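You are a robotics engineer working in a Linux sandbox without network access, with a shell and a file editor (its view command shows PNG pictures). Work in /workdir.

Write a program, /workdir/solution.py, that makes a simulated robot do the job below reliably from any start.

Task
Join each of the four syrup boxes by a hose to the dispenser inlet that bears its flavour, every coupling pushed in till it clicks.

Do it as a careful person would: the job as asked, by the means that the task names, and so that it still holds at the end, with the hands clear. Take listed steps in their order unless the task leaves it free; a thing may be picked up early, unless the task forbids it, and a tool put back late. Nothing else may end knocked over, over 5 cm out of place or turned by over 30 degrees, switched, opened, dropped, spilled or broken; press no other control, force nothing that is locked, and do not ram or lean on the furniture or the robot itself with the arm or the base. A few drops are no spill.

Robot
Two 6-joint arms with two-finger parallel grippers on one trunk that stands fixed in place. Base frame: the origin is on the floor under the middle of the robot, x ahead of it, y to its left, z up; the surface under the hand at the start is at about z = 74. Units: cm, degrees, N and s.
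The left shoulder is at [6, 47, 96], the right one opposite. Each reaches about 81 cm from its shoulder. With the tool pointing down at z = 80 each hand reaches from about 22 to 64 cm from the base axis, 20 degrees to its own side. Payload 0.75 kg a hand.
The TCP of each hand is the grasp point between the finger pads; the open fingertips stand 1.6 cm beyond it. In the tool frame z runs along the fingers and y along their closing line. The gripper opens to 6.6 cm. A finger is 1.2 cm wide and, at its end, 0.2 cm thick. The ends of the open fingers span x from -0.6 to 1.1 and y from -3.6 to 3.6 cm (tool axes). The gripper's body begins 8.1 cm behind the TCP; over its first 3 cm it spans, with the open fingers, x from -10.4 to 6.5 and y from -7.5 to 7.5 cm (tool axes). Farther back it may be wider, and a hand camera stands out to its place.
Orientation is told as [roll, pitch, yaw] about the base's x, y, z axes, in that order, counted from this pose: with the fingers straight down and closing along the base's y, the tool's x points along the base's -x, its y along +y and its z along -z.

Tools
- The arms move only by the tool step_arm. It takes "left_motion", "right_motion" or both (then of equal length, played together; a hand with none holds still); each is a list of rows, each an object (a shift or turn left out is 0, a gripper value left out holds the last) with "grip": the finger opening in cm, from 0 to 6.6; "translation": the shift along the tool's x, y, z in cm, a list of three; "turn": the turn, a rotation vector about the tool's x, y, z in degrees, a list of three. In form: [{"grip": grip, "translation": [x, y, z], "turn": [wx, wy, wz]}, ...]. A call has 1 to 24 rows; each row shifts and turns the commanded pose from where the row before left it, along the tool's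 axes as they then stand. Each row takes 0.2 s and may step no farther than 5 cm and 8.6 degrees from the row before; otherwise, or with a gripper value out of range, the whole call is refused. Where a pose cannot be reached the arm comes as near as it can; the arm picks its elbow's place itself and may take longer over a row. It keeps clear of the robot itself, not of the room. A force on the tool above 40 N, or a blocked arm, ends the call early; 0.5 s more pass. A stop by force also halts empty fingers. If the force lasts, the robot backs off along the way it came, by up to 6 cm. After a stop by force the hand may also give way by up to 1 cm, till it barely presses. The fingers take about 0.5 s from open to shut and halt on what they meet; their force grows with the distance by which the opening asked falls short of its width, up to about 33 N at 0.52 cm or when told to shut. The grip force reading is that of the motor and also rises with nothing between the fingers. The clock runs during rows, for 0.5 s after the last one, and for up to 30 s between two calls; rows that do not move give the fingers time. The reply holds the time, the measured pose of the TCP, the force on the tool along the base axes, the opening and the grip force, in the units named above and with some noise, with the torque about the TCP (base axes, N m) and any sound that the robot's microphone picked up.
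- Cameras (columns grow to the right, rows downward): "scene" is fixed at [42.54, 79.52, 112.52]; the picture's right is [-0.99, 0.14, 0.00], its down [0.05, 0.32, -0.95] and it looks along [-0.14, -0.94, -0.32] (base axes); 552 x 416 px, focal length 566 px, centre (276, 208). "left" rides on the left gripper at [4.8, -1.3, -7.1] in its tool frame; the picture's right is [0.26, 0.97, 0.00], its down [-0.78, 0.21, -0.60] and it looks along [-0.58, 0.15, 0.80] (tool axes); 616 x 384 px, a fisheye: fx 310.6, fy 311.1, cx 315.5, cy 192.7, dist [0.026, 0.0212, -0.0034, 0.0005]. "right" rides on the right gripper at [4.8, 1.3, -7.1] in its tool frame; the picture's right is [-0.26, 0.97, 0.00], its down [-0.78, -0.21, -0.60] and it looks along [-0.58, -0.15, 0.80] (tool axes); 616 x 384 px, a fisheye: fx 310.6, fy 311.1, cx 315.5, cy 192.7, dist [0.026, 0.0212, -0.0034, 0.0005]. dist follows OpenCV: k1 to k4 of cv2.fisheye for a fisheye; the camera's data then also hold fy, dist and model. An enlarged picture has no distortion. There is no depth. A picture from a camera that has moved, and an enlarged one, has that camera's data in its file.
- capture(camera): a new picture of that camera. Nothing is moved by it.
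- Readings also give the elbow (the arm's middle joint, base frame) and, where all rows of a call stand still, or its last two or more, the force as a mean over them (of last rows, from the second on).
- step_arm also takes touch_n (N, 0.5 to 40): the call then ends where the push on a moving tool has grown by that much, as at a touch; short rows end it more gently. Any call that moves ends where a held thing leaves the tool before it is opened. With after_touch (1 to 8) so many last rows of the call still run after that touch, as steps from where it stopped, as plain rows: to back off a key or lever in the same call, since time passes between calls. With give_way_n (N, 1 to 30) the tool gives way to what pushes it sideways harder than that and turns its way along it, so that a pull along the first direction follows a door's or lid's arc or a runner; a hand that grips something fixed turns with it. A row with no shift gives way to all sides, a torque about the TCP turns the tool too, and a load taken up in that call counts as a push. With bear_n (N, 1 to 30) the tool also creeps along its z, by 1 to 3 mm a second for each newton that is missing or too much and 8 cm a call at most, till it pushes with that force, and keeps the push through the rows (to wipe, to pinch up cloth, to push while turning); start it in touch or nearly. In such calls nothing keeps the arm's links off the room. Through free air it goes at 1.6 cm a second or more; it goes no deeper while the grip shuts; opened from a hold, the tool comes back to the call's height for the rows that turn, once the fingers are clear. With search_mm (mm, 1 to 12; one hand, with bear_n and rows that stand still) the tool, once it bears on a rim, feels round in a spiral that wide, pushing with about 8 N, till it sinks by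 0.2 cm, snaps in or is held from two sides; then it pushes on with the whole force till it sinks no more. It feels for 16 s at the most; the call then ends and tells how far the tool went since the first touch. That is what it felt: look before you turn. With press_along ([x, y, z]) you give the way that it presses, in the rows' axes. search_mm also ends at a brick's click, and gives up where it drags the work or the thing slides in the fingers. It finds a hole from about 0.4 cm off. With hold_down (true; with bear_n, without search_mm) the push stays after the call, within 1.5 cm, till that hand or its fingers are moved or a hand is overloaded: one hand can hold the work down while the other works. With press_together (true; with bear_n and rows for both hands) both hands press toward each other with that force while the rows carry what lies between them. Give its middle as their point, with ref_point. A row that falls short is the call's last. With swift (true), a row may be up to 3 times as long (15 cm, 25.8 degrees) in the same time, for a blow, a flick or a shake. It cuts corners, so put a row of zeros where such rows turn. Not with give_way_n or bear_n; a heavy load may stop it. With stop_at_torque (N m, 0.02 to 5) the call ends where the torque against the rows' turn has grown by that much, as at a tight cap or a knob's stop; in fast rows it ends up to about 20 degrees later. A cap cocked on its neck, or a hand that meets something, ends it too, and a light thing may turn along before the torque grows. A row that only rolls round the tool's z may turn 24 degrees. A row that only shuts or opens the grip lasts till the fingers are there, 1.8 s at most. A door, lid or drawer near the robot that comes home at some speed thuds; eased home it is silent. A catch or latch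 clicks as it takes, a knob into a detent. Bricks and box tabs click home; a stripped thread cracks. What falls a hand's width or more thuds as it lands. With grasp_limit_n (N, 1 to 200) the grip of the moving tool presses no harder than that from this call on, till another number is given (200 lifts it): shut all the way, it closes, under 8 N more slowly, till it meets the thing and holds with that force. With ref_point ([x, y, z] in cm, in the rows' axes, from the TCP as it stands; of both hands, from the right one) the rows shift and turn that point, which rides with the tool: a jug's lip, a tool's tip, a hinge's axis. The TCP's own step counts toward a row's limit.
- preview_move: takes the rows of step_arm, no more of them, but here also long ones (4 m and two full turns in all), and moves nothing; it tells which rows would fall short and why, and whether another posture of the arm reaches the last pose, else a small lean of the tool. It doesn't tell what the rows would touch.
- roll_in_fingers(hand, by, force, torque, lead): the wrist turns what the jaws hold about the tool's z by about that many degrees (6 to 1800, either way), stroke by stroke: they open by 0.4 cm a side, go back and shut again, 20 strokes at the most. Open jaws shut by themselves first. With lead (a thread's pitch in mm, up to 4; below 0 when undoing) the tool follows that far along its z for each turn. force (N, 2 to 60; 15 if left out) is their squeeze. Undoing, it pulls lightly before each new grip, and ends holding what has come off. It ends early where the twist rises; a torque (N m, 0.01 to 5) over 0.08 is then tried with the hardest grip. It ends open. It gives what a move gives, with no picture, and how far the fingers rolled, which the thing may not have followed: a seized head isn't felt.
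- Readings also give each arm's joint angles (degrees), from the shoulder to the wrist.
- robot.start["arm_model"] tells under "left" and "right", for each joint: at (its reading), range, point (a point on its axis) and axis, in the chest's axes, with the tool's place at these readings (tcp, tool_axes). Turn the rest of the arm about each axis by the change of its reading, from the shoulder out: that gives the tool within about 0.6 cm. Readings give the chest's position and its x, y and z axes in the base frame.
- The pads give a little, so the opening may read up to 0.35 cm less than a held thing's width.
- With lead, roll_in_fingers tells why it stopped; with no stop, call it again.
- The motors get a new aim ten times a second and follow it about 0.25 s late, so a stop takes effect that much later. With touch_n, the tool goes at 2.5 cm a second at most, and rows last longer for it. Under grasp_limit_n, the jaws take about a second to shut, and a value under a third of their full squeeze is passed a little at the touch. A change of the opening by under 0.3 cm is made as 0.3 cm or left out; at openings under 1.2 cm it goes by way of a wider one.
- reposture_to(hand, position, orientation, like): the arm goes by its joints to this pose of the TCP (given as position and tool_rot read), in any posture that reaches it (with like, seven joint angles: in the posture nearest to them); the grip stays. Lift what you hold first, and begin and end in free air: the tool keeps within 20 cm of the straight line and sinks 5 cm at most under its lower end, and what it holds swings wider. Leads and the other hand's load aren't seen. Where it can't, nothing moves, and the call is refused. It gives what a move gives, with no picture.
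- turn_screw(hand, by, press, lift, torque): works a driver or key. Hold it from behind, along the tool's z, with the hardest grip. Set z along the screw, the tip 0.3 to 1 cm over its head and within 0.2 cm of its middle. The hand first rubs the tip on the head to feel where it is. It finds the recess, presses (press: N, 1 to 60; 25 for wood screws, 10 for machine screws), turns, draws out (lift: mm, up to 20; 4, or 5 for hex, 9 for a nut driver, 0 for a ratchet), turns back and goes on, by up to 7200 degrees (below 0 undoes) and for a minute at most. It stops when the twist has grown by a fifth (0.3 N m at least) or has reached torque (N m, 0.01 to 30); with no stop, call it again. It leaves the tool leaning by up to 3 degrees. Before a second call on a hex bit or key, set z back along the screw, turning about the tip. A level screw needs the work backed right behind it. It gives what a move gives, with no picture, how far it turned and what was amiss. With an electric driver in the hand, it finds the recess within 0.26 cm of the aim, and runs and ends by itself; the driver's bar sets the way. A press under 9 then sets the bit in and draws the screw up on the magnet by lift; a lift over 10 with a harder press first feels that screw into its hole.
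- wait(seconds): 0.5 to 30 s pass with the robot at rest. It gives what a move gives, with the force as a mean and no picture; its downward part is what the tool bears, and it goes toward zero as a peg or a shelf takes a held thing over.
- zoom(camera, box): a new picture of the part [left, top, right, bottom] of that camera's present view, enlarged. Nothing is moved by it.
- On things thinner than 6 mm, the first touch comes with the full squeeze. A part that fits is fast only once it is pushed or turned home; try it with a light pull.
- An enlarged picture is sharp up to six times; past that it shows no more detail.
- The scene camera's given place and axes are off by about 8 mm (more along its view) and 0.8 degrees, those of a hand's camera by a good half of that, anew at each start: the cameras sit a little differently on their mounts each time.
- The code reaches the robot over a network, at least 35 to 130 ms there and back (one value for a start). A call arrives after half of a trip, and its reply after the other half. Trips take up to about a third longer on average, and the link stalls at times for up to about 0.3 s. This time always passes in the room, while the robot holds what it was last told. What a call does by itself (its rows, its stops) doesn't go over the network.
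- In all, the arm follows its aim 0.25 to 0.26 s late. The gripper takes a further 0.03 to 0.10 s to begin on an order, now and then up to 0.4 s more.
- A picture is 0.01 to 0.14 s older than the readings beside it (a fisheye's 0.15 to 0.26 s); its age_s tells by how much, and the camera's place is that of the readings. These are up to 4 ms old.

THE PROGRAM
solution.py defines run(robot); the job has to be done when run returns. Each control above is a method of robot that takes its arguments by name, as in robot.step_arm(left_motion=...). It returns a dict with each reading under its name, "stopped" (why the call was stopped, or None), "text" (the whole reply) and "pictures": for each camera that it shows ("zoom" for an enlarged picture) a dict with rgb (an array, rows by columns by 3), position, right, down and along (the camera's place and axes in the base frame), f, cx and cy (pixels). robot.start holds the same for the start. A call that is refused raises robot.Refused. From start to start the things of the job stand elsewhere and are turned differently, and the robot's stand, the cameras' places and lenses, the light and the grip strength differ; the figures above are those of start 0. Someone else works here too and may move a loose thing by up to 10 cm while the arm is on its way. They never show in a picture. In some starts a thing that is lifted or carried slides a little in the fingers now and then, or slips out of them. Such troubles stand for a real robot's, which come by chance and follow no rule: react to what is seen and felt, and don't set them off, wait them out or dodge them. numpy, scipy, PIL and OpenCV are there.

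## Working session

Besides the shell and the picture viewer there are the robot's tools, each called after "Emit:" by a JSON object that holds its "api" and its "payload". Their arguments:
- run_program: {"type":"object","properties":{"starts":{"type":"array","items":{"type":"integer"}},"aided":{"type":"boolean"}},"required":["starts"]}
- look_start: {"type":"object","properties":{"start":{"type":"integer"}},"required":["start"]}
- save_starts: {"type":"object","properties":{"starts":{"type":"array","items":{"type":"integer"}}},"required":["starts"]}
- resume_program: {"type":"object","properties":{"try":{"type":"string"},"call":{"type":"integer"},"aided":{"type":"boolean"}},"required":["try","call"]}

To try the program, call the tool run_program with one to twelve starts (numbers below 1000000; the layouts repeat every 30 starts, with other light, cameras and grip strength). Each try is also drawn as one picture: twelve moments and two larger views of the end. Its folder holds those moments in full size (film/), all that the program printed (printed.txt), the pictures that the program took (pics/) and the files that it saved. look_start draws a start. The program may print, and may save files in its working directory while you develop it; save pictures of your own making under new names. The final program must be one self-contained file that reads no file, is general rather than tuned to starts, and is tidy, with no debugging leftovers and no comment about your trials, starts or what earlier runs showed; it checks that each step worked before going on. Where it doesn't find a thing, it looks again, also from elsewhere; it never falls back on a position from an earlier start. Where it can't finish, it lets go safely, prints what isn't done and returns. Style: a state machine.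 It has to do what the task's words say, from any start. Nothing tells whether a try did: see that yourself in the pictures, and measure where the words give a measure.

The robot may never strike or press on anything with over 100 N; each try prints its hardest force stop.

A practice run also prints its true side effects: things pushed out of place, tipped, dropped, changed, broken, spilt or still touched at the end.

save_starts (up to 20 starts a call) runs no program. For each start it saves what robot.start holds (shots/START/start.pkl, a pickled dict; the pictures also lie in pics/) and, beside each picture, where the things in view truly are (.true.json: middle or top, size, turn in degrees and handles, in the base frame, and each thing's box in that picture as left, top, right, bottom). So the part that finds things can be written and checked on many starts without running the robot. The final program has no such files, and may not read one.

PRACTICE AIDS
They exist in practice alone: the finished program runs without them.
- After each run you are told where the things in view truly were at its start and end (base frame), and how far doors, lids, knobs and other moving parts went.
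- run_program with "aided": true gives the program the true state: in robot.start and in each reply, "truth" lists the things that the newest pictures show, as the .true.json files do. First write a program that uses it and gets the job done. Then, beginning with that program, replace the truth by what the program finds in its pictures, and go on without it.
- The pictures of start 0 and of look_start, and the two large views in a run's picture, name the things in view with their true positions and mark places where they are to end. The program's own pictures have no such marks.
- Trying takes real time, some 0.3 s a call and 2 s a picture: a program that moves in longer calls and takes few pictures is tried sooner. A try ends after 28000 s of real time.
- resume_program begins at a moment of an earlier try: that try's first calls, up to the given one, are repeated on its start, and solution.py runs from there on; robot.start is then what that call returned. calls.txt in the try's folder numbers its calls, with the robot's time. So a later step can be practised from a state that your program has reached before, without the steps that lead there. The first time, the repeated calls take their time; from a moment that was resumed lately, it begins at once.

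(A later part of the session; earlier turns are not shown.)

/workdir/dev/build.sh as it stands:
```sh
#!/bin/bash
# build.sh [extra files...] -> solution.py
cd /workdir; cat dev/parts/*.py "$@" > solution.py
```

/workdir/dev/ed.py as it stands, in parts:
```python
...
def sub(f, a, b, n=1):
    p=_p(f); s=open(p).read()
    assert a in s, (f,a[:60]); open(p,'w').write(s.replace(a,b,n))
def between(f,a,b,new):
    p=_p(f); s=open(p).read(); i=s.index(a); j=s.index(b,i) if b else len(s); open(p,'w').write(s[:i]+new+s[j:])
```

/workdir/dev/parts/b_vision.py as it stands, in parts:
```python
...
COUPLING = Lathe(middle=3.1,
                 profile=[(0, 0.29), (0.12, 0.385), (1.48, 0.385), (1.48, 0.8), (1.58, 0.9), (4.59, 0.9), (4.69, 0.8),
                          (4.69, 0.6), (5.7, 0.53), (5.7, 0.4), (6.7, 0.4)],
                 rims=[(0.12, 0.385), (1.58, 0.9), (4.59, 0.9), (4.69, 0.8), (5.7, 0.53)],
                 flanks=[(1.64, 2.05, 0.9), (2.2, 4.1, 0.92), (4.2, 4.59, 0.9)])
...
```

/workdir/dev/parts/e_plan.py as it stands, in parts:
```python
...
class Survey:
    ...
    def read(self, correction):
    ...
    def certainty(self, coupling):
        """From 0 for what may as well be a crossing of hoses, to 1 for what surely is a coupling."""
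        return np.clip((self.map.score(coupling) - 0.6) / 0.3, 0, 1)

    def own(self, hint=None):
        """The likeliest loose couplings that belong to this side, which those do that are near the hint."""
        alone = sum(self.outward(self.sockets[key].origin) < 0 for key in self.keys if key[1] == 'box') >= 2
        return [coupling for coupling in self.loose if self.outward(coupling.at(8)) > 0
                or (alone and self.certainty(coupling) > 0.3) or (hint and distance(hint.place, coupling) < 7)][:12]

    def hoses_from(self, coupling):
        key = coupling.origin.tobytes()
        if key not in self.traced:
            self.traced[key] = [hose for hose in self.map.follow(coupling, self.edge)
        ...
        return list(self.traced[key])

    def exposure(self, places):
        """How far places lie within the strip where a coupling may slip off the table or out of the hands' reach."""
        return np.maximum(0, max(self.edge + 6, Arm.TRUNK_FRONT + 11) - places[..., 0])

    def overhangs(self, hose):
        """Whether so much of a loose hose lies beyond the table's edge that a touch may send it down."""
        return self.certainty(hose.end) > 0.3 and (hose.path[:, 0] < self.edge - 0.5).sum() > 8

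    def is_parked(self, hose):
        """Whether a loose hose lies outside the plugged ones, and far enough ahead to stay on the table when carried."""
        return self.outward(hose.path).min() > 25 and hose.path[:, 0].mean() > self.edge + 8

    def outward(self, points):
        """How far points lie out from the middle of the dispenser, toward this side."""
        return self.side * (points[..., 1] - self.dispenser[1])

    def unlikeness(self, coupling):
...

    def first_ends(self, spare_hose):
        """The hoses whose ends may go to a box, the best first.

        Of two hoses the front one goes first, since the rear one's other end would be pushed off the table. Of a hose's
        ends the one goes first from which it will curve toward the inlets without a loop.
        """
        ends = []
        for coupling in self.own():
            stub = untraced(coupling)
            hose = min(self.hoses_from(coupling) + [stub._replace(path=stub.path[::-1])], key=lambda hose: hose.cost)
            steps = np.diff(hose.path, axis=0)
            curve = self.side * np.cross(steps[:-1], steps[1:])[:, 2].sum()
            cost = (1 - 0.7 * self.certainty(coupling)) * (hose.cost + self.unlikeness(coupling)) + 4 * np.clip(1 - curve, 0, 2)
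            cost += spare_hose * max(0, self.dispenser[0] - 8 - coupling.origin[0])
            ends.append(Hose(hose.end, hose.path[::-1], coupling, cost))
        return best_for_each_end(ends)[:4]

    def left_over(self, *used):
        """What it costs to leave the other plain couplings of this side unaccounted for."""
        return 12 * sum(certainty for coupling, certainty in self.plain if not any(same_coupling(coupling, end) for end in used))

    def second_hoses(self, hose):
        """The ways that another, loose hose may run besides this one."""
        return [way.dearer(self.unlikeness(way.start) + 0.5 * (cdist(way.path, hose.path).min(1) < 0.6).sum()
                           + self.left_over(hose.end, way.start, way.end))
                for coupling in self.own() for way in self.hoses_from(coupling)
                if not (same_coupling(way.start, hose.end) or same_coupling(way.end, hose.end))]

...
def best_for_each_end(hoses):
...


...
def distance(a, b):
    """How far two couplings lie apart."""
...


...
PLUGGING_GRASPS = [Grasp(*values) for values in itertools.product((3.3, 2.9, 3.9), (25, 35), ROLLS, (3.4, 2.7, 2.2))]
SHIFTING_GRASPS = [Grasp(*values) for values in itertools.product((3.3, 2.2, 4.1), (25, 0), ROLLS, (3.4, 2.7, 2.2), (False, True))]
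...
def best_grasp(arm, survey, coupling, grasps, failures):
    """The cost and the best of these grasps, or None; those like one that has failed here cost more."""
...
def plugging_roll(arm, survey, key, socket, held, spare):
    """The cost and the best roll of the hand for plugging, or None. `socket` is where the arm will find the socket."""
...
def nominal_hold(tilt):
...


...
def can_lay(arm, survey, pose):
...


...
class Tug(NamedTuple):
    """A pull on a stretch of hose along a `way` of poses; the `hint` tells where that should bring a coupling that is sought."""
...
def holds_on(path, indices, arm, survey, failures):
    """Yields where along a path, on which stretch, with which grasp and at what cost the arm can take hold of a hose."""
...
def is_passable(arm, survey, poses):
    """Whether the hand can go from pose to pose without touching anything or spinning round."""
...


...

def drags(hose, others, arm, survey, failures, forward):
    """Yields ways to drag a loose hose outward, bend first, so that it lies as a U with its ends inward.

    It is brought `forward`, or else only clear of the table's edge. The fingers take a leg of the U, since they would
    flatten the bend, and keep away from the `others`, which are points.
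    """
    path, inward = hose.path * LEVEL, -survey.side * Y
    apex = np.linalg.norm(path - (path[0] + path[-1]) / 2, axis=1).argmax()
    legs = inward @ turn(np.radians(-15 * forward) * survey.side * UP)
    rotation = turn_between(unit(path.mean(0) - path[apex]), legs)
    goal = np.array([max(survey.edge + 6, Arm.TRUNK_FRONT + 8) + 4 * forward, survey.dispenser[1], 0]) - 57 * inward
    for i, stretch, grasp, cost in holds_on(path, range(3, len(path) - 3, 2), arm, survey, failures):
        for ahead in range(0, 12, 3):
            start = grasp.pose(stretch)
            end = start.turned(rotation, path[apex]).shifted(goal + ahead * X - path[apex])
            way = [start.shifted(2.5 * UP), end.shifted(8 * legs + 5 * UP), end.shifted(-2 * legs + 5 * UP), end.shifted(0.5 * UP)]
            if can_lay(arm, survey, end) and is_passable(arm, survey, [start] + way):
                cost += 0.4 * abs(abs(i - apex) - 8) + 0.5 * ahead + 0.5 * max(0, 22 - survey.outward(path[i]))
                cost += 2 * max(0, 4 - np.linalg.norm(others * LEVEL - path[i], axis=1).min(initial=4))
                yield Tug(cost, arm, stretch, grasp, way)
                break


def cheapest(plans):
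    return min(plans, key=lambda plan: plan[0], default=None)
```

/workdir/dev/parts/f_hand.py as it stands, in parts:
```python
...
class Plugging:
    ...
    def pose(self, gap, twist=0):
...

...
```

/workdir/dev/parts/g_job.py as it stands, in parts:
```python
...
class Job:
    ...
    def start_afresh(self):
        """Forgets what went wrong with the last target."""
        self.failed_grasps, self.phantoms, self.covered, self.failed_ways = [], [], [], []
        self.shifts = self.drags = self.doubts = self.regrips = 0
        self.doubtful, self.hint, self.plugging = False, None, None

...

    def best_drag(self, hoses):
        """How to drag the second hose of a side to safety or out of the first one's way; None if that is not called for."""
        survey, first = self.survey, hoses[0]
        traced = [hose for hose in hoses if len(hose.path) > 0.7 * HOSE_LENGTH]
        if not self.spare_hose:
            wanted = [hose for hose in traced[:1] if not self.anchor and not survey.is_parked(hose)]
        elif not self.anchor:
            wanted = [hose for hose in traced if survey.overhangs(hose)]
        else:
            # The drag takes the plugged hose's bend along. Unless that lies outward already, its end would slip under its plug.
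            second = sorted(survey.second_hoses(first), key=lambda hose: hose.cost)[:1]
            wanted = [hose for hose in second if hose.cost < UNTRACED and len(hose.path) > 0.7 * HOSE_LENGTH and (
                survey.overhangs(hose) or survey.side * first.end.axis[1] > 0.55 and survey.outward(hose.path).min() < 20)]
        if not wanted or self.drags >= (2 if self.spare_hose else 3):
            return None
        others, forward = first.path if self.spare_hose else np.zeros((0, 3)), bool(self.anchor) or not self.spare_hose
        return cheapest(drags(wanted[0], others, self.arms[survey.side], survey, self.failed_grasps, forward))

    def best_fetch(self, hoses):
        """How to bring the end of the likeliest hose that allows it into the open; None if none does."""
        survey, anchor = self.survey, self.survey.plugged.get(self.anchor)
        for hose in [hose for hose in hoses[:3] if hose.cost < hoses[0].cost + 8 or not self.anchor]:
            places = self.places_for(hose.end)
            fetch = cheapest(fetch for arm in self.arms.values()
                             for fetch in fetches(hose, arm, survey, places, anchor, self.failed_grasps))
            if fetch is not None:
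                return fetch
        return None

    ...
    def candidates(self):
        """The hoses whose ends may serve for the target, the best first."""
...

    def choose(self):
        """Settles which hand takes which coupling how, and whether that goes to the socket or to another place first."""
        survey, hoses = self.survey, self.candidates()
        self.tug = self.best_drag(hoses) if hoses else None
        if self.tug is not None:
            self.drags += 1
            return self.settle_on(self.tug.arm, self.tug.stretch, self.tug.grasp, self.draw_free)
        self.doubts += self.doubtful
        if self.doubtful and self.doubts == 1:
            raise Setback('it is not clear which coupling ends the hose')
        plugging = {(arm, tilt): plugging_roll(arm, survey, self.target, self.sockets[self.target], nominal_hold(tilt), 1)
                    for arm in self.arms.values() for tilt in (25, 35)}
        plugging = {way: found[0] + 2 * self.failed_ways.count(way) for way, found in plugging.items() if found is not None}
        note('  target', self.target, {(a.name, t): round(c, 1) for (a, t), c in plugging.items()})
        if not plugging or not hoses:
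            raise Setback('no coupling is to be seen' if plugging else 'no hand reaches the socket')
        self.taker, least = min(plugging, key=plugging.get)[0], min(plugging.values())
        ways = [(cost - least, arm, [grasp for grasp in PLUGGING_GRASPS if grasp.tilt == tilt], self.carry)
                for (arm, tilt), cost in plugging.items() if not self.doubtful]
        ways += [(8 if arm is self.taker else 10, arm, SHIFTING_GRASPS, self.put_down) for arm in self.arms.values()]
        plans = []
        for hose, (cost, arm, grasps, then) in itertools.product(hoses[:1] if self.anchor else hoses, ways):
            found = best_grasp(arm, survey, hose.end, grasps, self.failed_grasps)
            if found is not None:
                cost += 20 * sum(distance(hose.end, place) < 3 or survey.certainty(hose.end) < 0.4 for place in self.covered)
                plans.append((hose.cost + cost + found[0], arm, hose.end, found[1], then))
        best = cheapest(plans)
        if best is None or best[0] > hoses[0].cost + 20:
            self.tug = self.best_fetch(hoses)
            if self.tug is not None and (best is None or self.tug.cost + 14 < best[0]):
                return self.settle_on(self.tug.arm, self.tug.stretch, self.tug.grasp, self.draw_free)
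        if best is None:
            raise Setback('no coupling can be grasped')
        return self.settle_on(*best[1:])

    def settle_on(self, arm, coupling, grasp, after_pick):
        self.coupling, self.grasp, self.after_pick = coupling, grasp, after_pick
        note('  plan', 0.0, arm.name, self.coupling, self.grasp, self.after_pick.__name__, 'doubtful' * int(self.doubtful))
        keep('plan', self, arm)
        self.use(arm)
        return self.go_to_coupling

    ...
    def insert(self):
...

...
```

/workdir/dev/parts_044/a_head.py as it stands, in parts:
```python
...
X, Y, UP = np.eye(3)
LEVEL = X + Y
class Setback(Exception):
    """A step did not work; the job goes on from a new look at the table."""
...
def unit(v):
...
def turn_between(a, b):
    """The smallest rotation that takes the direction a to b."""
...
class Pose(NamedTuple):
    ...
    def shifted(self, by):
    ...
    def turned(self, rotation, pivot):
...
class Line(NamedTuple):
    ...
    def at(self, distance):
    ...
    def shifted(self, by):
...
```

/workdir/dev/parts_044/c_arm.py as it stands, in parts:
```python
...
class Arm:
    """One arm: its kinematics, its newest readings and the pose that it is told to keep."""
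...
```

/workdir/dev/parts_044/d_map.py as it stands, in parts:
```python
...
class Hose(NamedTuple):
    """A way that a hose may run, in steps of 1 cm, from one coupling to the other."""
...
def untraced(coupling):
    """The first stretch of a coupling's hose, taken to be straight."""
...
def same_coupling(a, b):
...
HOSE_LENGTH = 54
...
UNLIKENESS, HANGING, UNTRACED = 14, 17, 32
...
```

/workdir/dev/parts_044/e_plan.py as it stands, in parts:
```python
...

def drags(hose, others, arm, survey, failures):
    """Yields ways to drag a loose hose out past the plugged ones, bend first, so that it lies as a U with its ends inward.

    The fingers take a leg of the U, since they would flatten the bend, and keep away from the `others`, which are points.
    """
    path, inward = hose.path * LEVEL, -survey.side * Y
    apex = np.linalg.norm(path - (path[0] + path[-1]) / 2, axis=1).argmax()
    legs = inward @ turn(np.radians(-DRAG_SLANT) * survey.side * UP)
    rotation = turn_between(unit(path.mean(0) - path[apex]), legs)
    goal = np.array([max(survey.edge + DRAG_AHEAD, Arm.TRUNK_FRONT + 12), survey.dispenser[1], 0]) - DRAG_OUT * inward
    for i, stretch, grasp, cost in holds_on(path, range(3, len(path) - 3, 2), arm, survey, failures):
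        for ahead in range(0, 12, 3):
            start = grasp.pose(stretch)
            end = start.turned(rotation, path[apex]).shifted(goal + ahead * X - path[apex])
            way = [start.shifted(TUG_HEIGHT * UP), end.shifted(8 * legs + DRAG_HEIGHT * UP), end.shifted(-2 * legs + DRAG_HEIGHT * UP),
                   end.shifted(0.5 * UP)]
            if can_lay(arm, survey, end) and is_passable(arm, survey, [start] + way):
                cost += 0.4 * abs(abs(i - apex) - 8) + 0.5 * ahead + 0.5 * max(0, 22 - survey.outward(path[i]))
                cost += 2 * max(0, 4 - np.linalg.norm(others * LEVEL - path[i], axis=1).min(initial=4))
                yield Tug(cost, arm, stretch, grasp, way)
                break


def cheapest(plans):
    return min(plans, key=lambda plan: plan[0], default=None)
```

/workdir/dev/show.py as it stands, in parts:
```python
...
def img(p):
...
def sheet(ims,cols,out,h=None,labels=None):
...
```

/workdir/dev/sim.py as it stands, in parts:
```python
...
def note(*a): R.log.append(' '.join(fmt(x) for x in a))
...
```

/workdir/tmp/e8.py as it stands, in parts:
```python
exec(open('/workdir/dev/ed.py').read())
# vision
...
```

View /workdir/tmp/v.png

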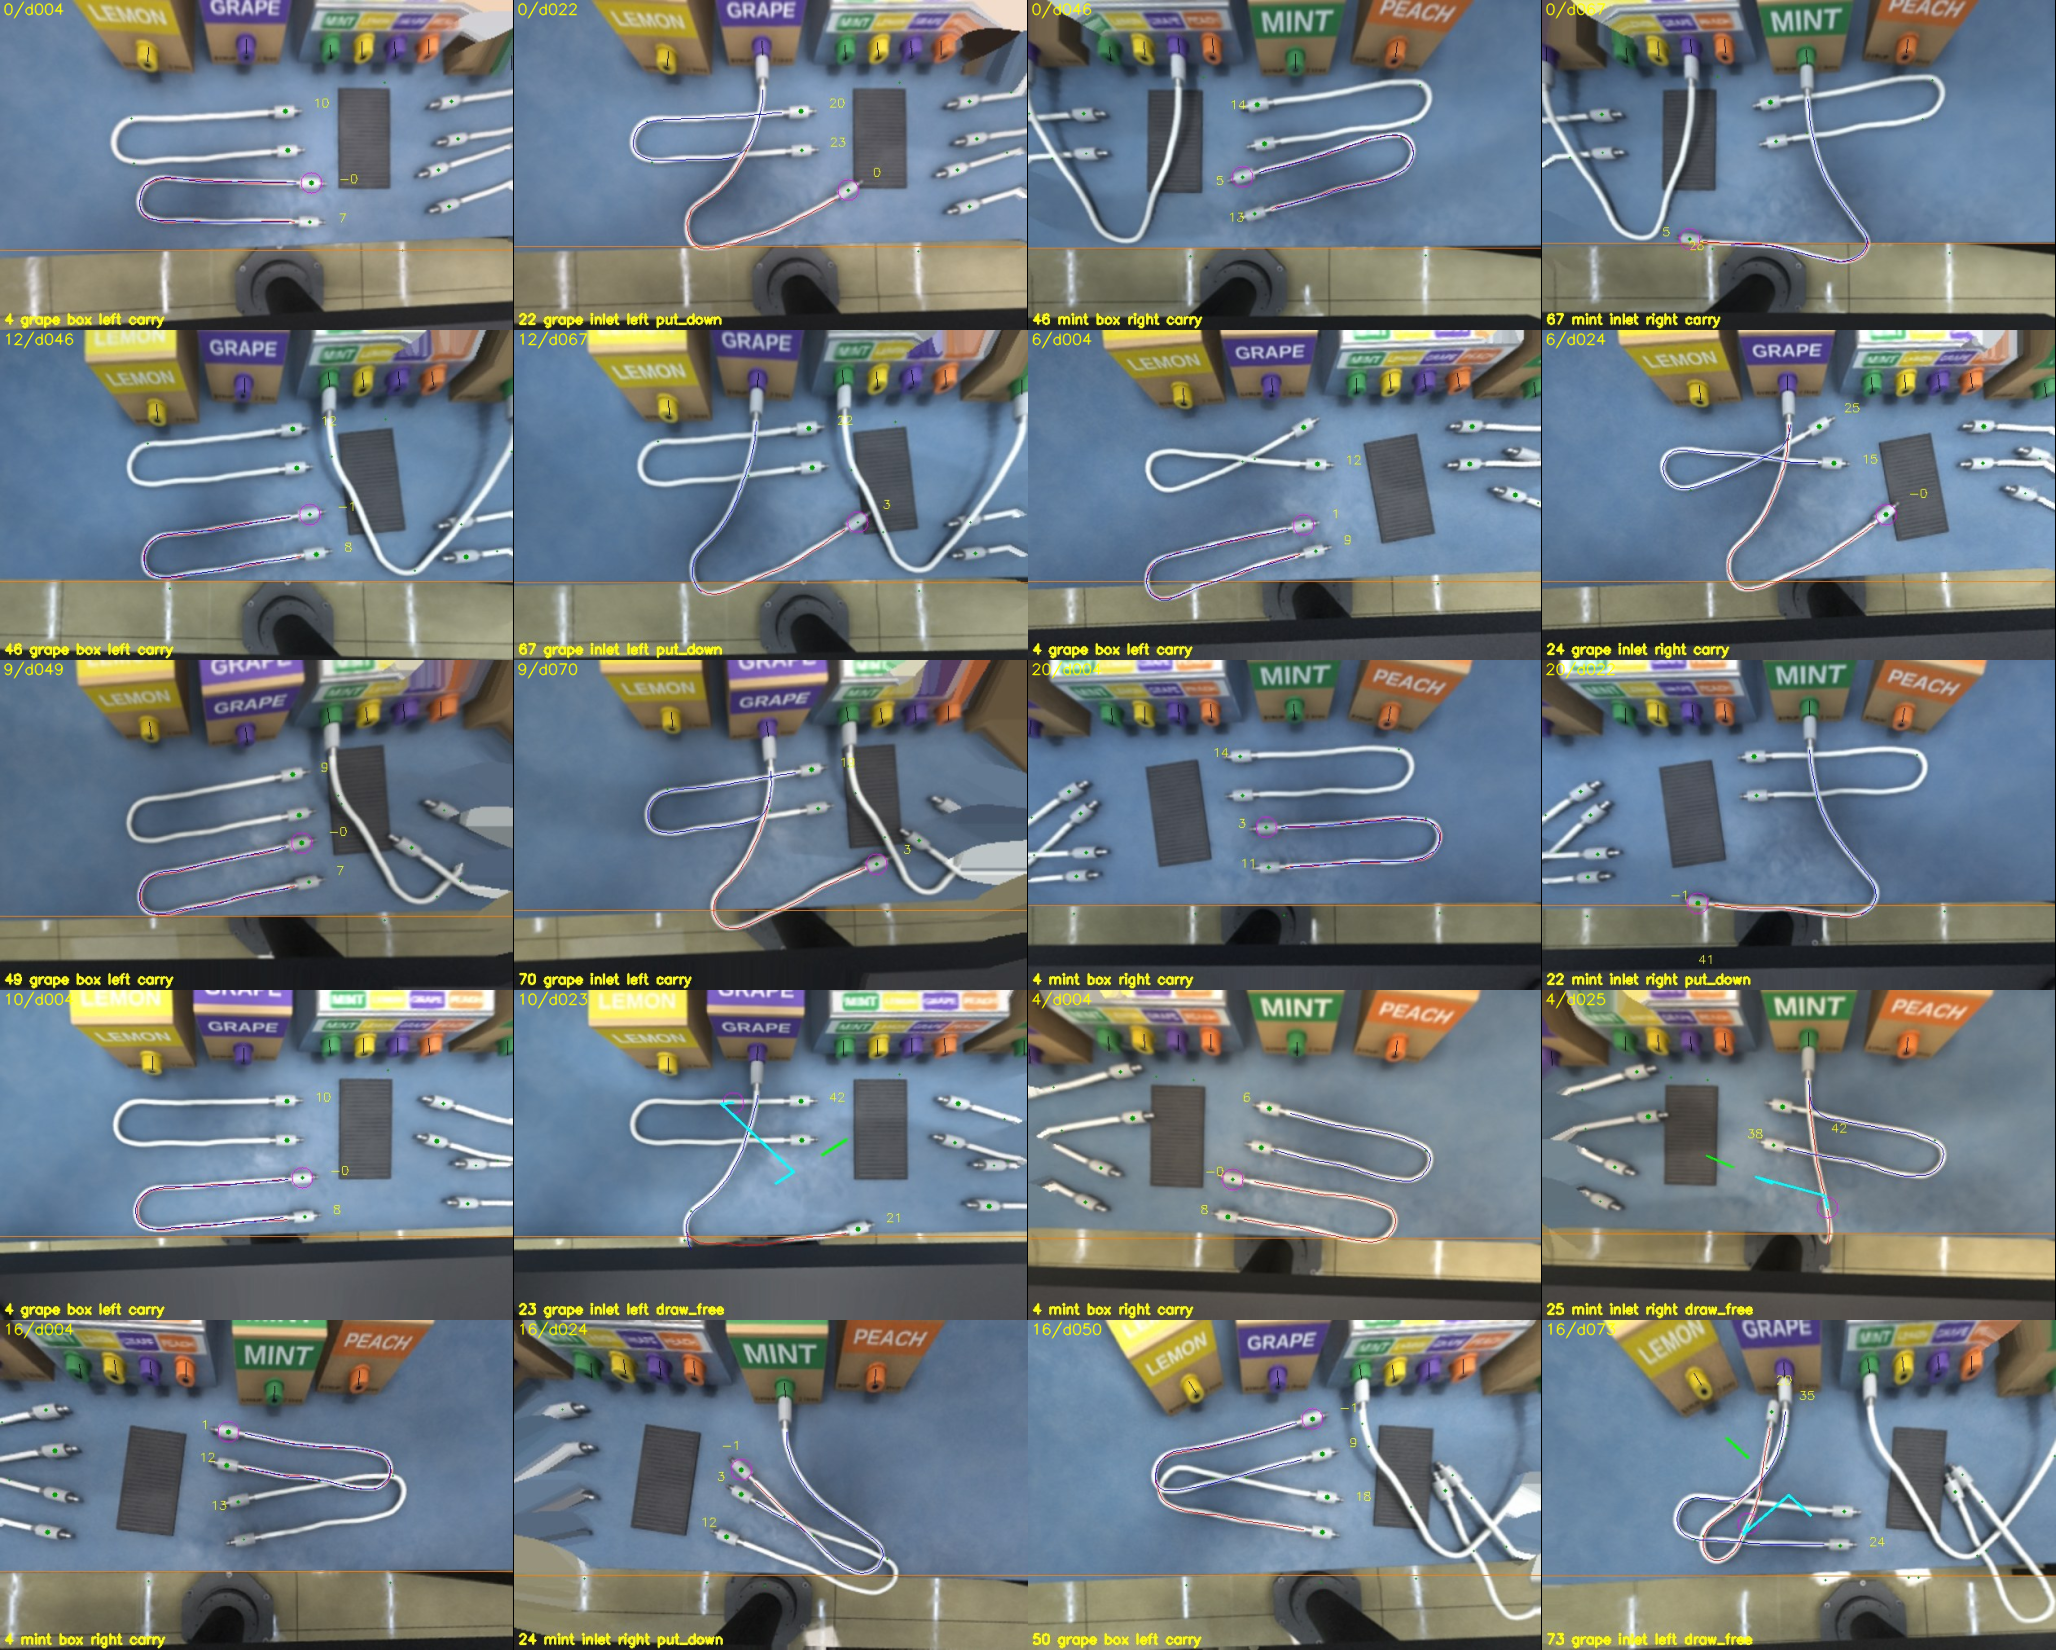

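```bash
cd /workdir; export OMP_NUM_THREADS=1 OPENBLAS_NUM_THREADS=1; cat > dev/pairs.py <<'E'
"""pairs.py COLS H PATTERN RUN...: the map before each successful plug matching PATTERN and the next map of the same flavour"""
import sys,glob,os,re
sys.path.insert(0,'/workdir/dev')
from show import sheet,img
fs=[]
for d in sum([sorted(glob.glob(f'/workdir/runs/{r}_start*'),key=lambda d:int(d.split('start')[1])) for r in sys.argv[4:]],[]):
    M={int(os.path.basename(m)[1:4]):m for m in glob.glob(d+'/d*_map.jpg')}; last=None; want={}; cur=None
    for l in open(d+'/log.txt'):
        n=re.search(r'#(\d+)\s*$',l); n=int(n.group(1)) if n else 0
        if 'target' in l: cur=re.search(r"'(\w+)', '(\w+)'",l).groups()
        if l.strip().startswith('plan'):
            last=M.get(min([k for k in M if k>=n],default=0))
            if cur and cur[1]=='inlet' and cur[0] in want: fs+=[want.pop(cur[0]),last]
        if l.startswith('PLUGGED') and 'box' in l and re.search(sys.argv[3],l): want[re.search(r"'(\w+)'",l).group(1)]=last
sheet([img(f) for f in fs],int(sys.argv[1]),'/workdir/tmp/v.png',int(sys.argv[2]),[f.split('/')[-2][1:3]+'s'+f.split('_start')[1].split('_')[0] for f in fs])
E
python3 dev/pairs.py 6 250 'lemon|peach' 045 044
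```

```text
(no output)
```

View /workdir/tmp/v.png

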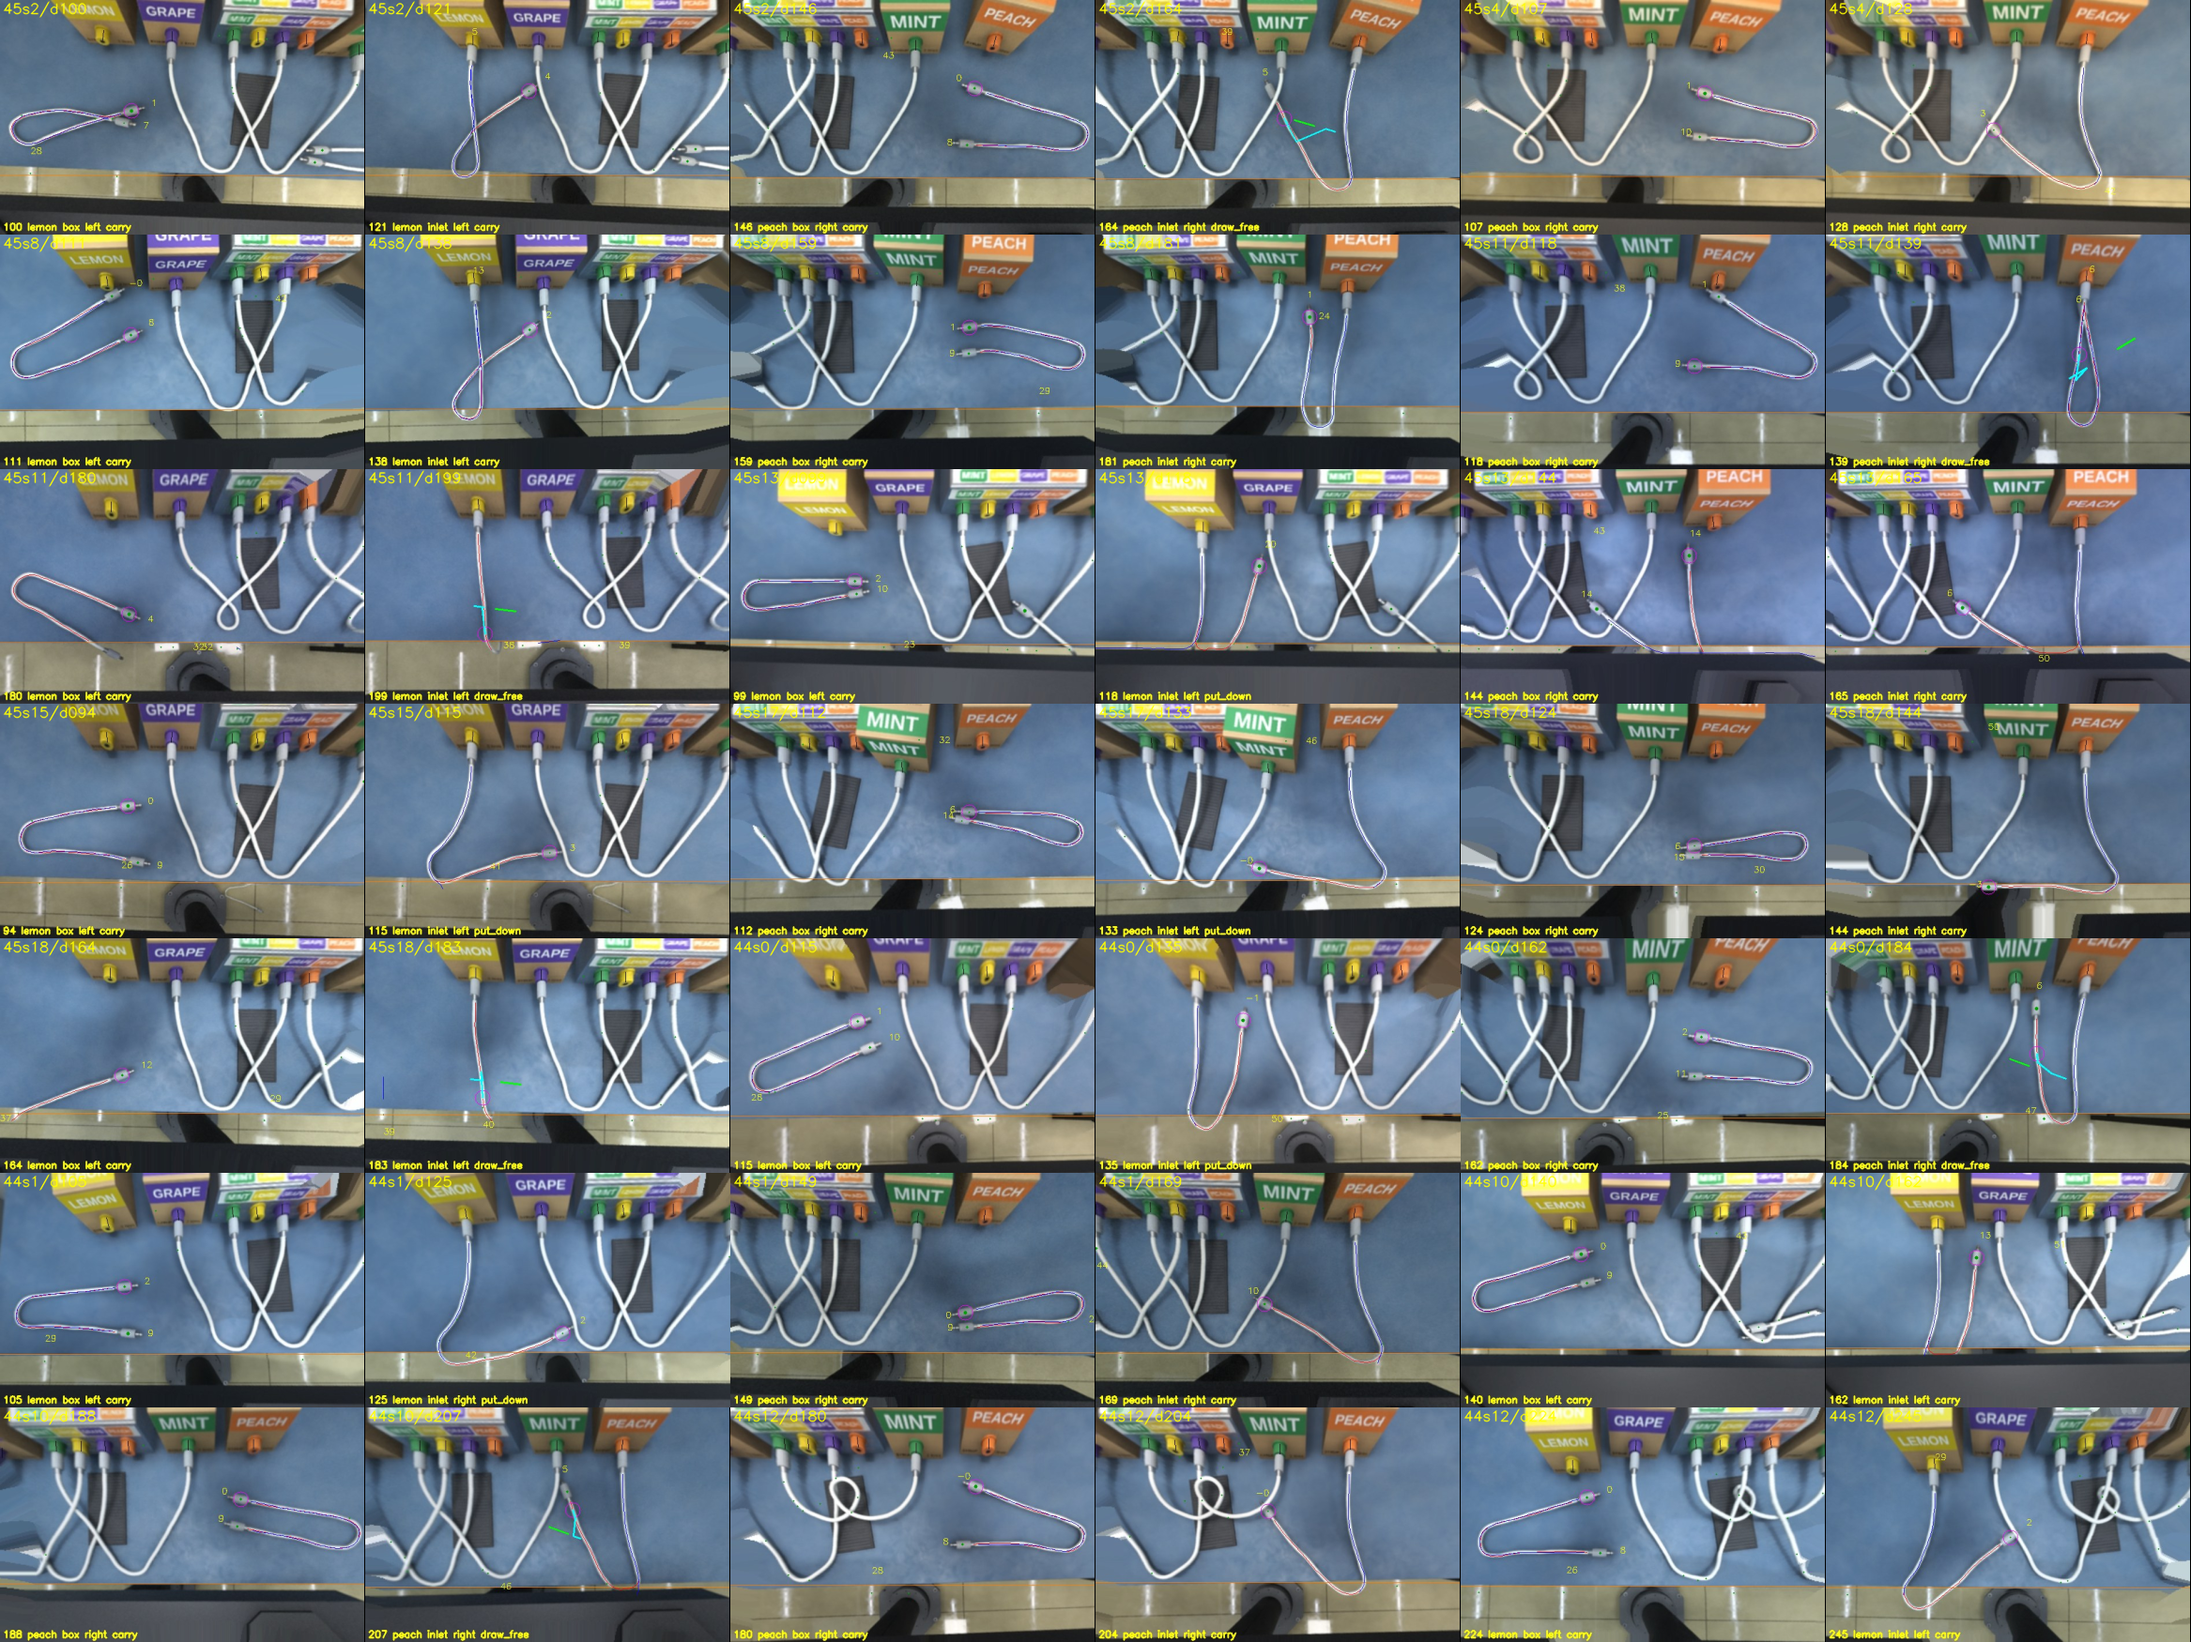

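```bash
cd /workdir; cp -r dev/parts dev/parts_045; cat dev/ed.py; cat > tmp/e1.py <<'E'
exec(open('/workdir/dev/ed.py').read())
between('e_plan','    def exposure(self, places):','    def outward(self, points):','''    def exposure(self, places):
        """How far places lie within the strip where a coupling may slip off the table or out of the hands' reach."""
        return np.maximum(0, max(self.edge + 6, Arm.TRUNK_FRONT + 11) - places[..., 0])

    def is_parked(self, hose):
        """Whether a loose hose lies outside the plugged ones, and far enough ahead to stay on the table when carried."""
        return self.outward(hose.path).min() > 26 and hose.path[:, 0].mean() > self.edge + 11

    def seclusion(self, hose):
        """How far a loose hose lies toward the place for parking."""
        return np.mean(hose.path[:, 0] - self.edge + 0.7 * self.outward(hose.path))

''')
between('e_plan','    def first_ends(self, spare_hose):','    def left_over(self, *used):','''    def first_ends(self, spare_hose):
        """The hoses whose ends may go to a box, the best first.

        Of two hoses the rear one goes first, since the other would sweep it off the table. A hose is best taken by the end
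        from which it will curve toward the inlets without a loop, unless that leaves its other end near the table's edge.
        """
        ends = []
        for coupling in self.own():
            stub = untraced(coupling)
            hose = min(self.hoses_from(coupling) + [stub._replace(path=stub.path[::-1])], key=lambda hose: hose.cost)
            steps = np.diff(hose.path, axis=0)
            curve = self.side * np.cross(steps[:-1], steps[1:])[:, 2].sum()
            cost = (1 - 0.7 * self.certainty(coupling)) * (hose.cost + self.unlikeness(coupling)) + 2 * np.clip(1 - curve, 0, 2)
            cost += min(2 * self.exposure(hose.end.at(COUPLING.middle) - 6 * X), 20) + spare_hose * 1.2 * self.seclusion(hose)
            ends.append(Hose(hose.end, hose.path[::-1], coupling, cost))
        return best_for_each_end(ends)[:4]

''')
sub('e_plan','''                           + self.left_over(hose.end, way.start, way.end))
                for coupling in self.own() for way in self.hoses_from(coupling)
                if not (same_coupling(way.start, hose.end) or same_coupling(way.end, hose.end))]''','''                           + self.left_over(hose.start, hose.end, way.start, way.end))
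                for coupling in self.own() for way in self.hoses_from(coupling)
                if not (same_coupling(way.start, hose.end) or same_coupling(way.end, hose.end))]''')
between('e_plan','def drags(hose, others','def cheapest(plans):','''def drags(hose, others, arm, survey, failures):
    """Yields ways to park a loose hose: to drag it outward, bend first, so that it lies as a U with its ends inward.

    The fingers take a leg of the U, since they would flatten the bend, and keep away from the `others`, which are points.
    """
    path, outward = hose.path * LEVEL, survey.side * Y
    apex = np.linalg.norm(path - (path[0] + path[-1]) / 2, axis=1).argmax()
    ends = np.array([survey.edge + 18, survey.dispenser[1], 0]) + 31 * outward
    goal = ends + 26.5 * outward + np.clip(path[:, 0].mean() - ends[0], -6, 2) * X
    legs = unit(ends - goal)
    rotation = turn_between(unit(path.mean(0) - path[apex]), legs)
    # A hose that goes broadside is held nearer its ends, or they would swing back.
    lever = 8 + 8 * unit((ends + goal) / 2 - path.mean(0))[0] ** 2
    for i, stretch, grasp, cost in holds_on(path, range(3, len(path) - 3, 2), arm, survey, failures):
        for ahead in (0, -2, 2, -4, 4):
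            start = grasp.pose(stretch)
            end = start.turned(rotation, path[apex]).shifted(goal + ahead * X - path[apex])
            way = [start.shifted(2.5 * UP), end.shifted(8 * legs + 5 * UP), end.shifted(-2 * legs + 5 * UP), end.shifted(0.5 * UP)]
            if can_lay(arm, survey, end) and is_passable(arm, survey, [start] + way):
                cost += 0.4 * abs(abs(i - apex) - lever) + 0.5 * abs(ahead) + 0.5 * max(0, 22 - survey.outward(path[i]))
                cost += 2 * max(0, 4 - np.linalg.norm(others * LEVEL - path[i], axis=1).min(initial=4))
                yield Tug(cost, arm, stretch, grasp, way)
                break


''')
between('g_job','    def best_drag(self, hoses):','    def best_fetch(self, hoses):','''    def best_drag(self, hose):
        """How to park the hose for the outer box, if the target's is this `hose`; None if that is not called for."""
        survey = self.survey
        if self.spare_hose:
            # A hose that lies behind the first one is left until that is plugged in and lies on it.
            wanted = [other for other in sorted(survey.second_hoses(hose), key=lambda other: other.cost)[:1]
                      if other.cost < UNTRACED and (self.anchor or survey.seclusion(other) > survey.seclusion(hose))]
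        else:
            wanted = [] if self.anchor else [hose]
        wanted = [other for other in wanted if len(other.path) > 0.7 * HOSE_LENGTH and not survey.is_parked(other)]
        if not wanted or self.drags >= 3:
            return None
        others = hose.path if self.spare_hose else np.zeros((0, 3))
        return cheapest(drags(wanted[0], others, self.arms[survey.side], survey, self.failed_grasps))

''')
between('g_job','    def choose(self):','    def settle_on(self','''    def choose(self):
        """Settles which hand takes which coupling how, and whether that goes to the socket or to another place first."""
        survey, hoses = self.survey, self.candidates()
        plugging = {(arm, tilt): plugging_roll(arm, survey, self.target, self.sockets[self.target], nominal_hold(tilt), 1)
                    for arm in self.arms.values() for tilt in (25, 35)}
        plugging = {way: found[0] + 2 * self.failed_ways.count(way) for way, found in plugging.items() if found is not None}
        note('  target', self.target, {(a.name, t): round(c, 1) for (a, t), c in plugging.items()})
        if not plugging or not hoses:
            raise Setback('no coupling is to be seen' if plugging else 'no hand reaches the socket')
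        self.taker, least = min(plugging, key=plugging.get)[0], min(plugging.values())
        ways = [(cost - least, arm, [grasp for grasp in PLUGGING_GRASPS if grasp.tilt == tilt], self.carry)
                for (arm, tilt), cost in plugging.items() if not self.doubtful]
        ways += [(8 if arm is self.taker else 10, arm, SHIFTING_GRASPS, self.put_down) for arm in self.arms.values()]
        plans = []
        for hose, (cost, arm, grasps, then) in itertools.product(hoses[:1] if self.anchor else hoses, ways):
            found = best_grasp(arm, survey, hose.end, grasps, self.failed_grasps if self.anchor else [])
            if found is not None:
                cost += 20 * sum(distance(hose.end, place) < 3 or survey.certainty(hose.end) < 0.4 for place in self.covered)
                plans.append((hose.cost + cost + found[0], hose, arm, found[1], then))
        best = cheapest(plans)
        self.tug = self.best_drag(best[1] if best else hoses[0])
        if self.tug is not None:
            self.drags += 1
            return self.settle_on(self.tug.arm, self.tug.stretch, self.tug.grasp, self.draw_free)
        self.doubts += self.doubtful
        if self.doubtful and self.doubts == 1:
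            raise Setback('it is not clear which coupling ends the hose')
        if best is None or best[0] > hoses[0].cost + 20:
            self.tug = self.best_fetch(hoses)
            if self.tug is not None and (best is None or self.tug.cost + 14 < best[0]):
                return self.settle_on(self.tug.arm, self.tug.stretch, self.tug.grasp, self.draw_free)
        if best is None:
            raise Setback('no coupling can be grasped')
        _, hose, arm, grasp, then = best
        return self.settle_on(arm, hose.end, grasp, then)

'''.replace("self.failed_grasps if self.anchor else []","self.failed_grasps"))
E
python3 tmp/e1.py; dev/build.sh dev/dbg.py; export OMP_NUM_THREADS=1 OPENBLAS_NUM_THREADS=1; timeout 570 python3 dev/sim.py s2a all.1 rounds=7 trouble=0; python3 dev/sr.py s2a all | cut -c1-200
```

```text
def _p(f):
    f += '' if f.endswith('.py') else '.py'
    return f if f.startswith('/') else '/workdir/dev/'+('parts/' if f[1]=='_' else '')+f
def sub(f, a, b, n=1):
    p=_p(f); s=open(p).read()
    assert a in s, (f,a[:60]); open(p,'w').write(s.replace(a,b,n))
def between(f,a,b,new):
    p=_p(f); s=open(p).read(); i=s.index(a); j=s.index(b,i) if b else len(s); open(p,'w').write(s[:i]+new+s[j:])
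s2a ok 0/30 steps 6.5 time 37 {'slip': 5, 'guard': 6, 'LOST': 1} {'drag': 59, '!pick:helthileftoo': 5, 'shift': 29, '!pick:finholwhathe': 3, 'fetch': 16, '!draw:hoscau': 8, '!choo:clewhicouend': 6, '?
0.1 BAD slip 0:gb L drag|gb L|!pick:helthileftoo|gb L|mb R drag|4:mb R|gi L shift
1.1 BAD 0:gb L drag|!pick:finholwhathe|gb L drag|gb L|mb R drag|4:mb R|gi R
2.1 BAD slip 0:gb L drag|gb L|mb R drag|mb R|4:gi L fetch|gi R shift|!pick:helthileftoo
3.1 BAD guard 0:gb L|mb R|gi L drag|gi L fetch|4:gi L fetch|!draw:hoscau|gi L fetch
4.1 BAD 0:mb R drag|mb R|gb L|mi R fetch|4:mi L|!choo:clewhicouend
5.1 BAD 0:mb R drag|mb R|gb L drag|gb L|4:mi R shift|mi L shift
6.1 BAD 0:gb L drag|gb L|mb R drag|mb R|4:gi L fetch|gi R shift
7.1 BAD guard 0:mb R drag|mb R|gb L drag|gb L|4:mi R fetch|!draw:hoscau|mi R fetch|!draw:hoscau
8.1 BAD slip 0:gb L drag|gb L|mb R drag|mb R|!pick:helthileftoo|4:mb R|gi L shift
9.1 BAD 0:mb R drag|mb R|gb L drag|gb L|4:mi R shift|mi R shift
10.1 BAD 0:gb L|mb R|gi L drag|gi L shift|4:gi R shift|gi R shift
11.1 BAD 0:mb R drag|!pick:finholwhathe|mb R drag|mb R|gb L drag|4:gb L|mi R shift
12.1 BAD 0:mb R|gb L drag|gb L|mi R drag|4:mi R shift|mi R shift
13.1 BAD 0:gb L drag|gb L|mb R drag|mb R|4:gi R|mi R shift
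14.1 BAD 0:mb R drag|mb R|gb L drag|gb L|4:mi R shift|mi L
15.1 BAD 0:gb L drag|gb L|mb R drag|mb R|4:gi L shift|gi R shift
16.1 BAD guard 0:mb R drag|mb R|gb L|mi R fetch|!draw:hoscau|4:!choo:clewhicouend|mi R fetch|!draw:hoscau
17.1 BAD 0:mb R drag|mb R|gb L drag|gb L|4:!choo:clewhicouend|mi R fetch ?
18.1 BAD 0:mb R drag|mb R|gb L drag|gb L|4:mi R shift|mi L shift
19.1 BAD 0:mb R drag|mb R|gb L drag|gb L|4:mi L shift|mi L shift
20.1 BAD guard slip 0:mb R drag|mb R|gb L|!pick:helthileftoo|gb L|4:!choo:clewhicouend|mi R fetch ?|!draw:hoscau
21.1 BAD 0:gb L drag|gb L|mb R|gi L shift|4:gi L drag|gi L shift
22.1 BAD 0:mb R drag|mb R|gb L drag|gb L|4:mi R drag|mi R shift
23.1 BAD LOST 0:mb R drag|mb R|gb L drag|gb L|4:mi L shift|mi L
24.1 BAD guard 0:gb L drag|gb L|mb R drag|mb R|4:gi L fetch|!draw:hoscau|!choo:clewhicouend
25.1 BAD slip 0:mb R drag|mb R|gb L drag|gb L|!pick:helthileftoo|4:gb L|!choo:clewhicouend
26.1 BAD 0:mb R drag|mb R|gb L drag|gb L|4:mi R shift|mi L
27.1 BAD 0:mb R drag|!pick:finholwhathe|mb R drag|mb R|gb L drag|4:gb L|mi R shift
28.1 BAD 0:mb R drag|mb R|gb L drag|gb L|4:mi R fetch|mi R shift
29.1 BAD guard 0:gb L drag|gb L|mb R drag|mb R|4:gi L fetch|!draw:hoscau|gi L fetch
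```

```bash
cd /workdir; export OMP_NUM_THREADS=1 OPENBLAS_NUM_THREADS=1; python3 dev/sr.py s2a v 5 250 5.1:0-4 7.1:0-4 4.1:0-4 16.1:0-4 17.1:0-4 22.1:0-4 23.1:0-4
```

```text
(no output)
```

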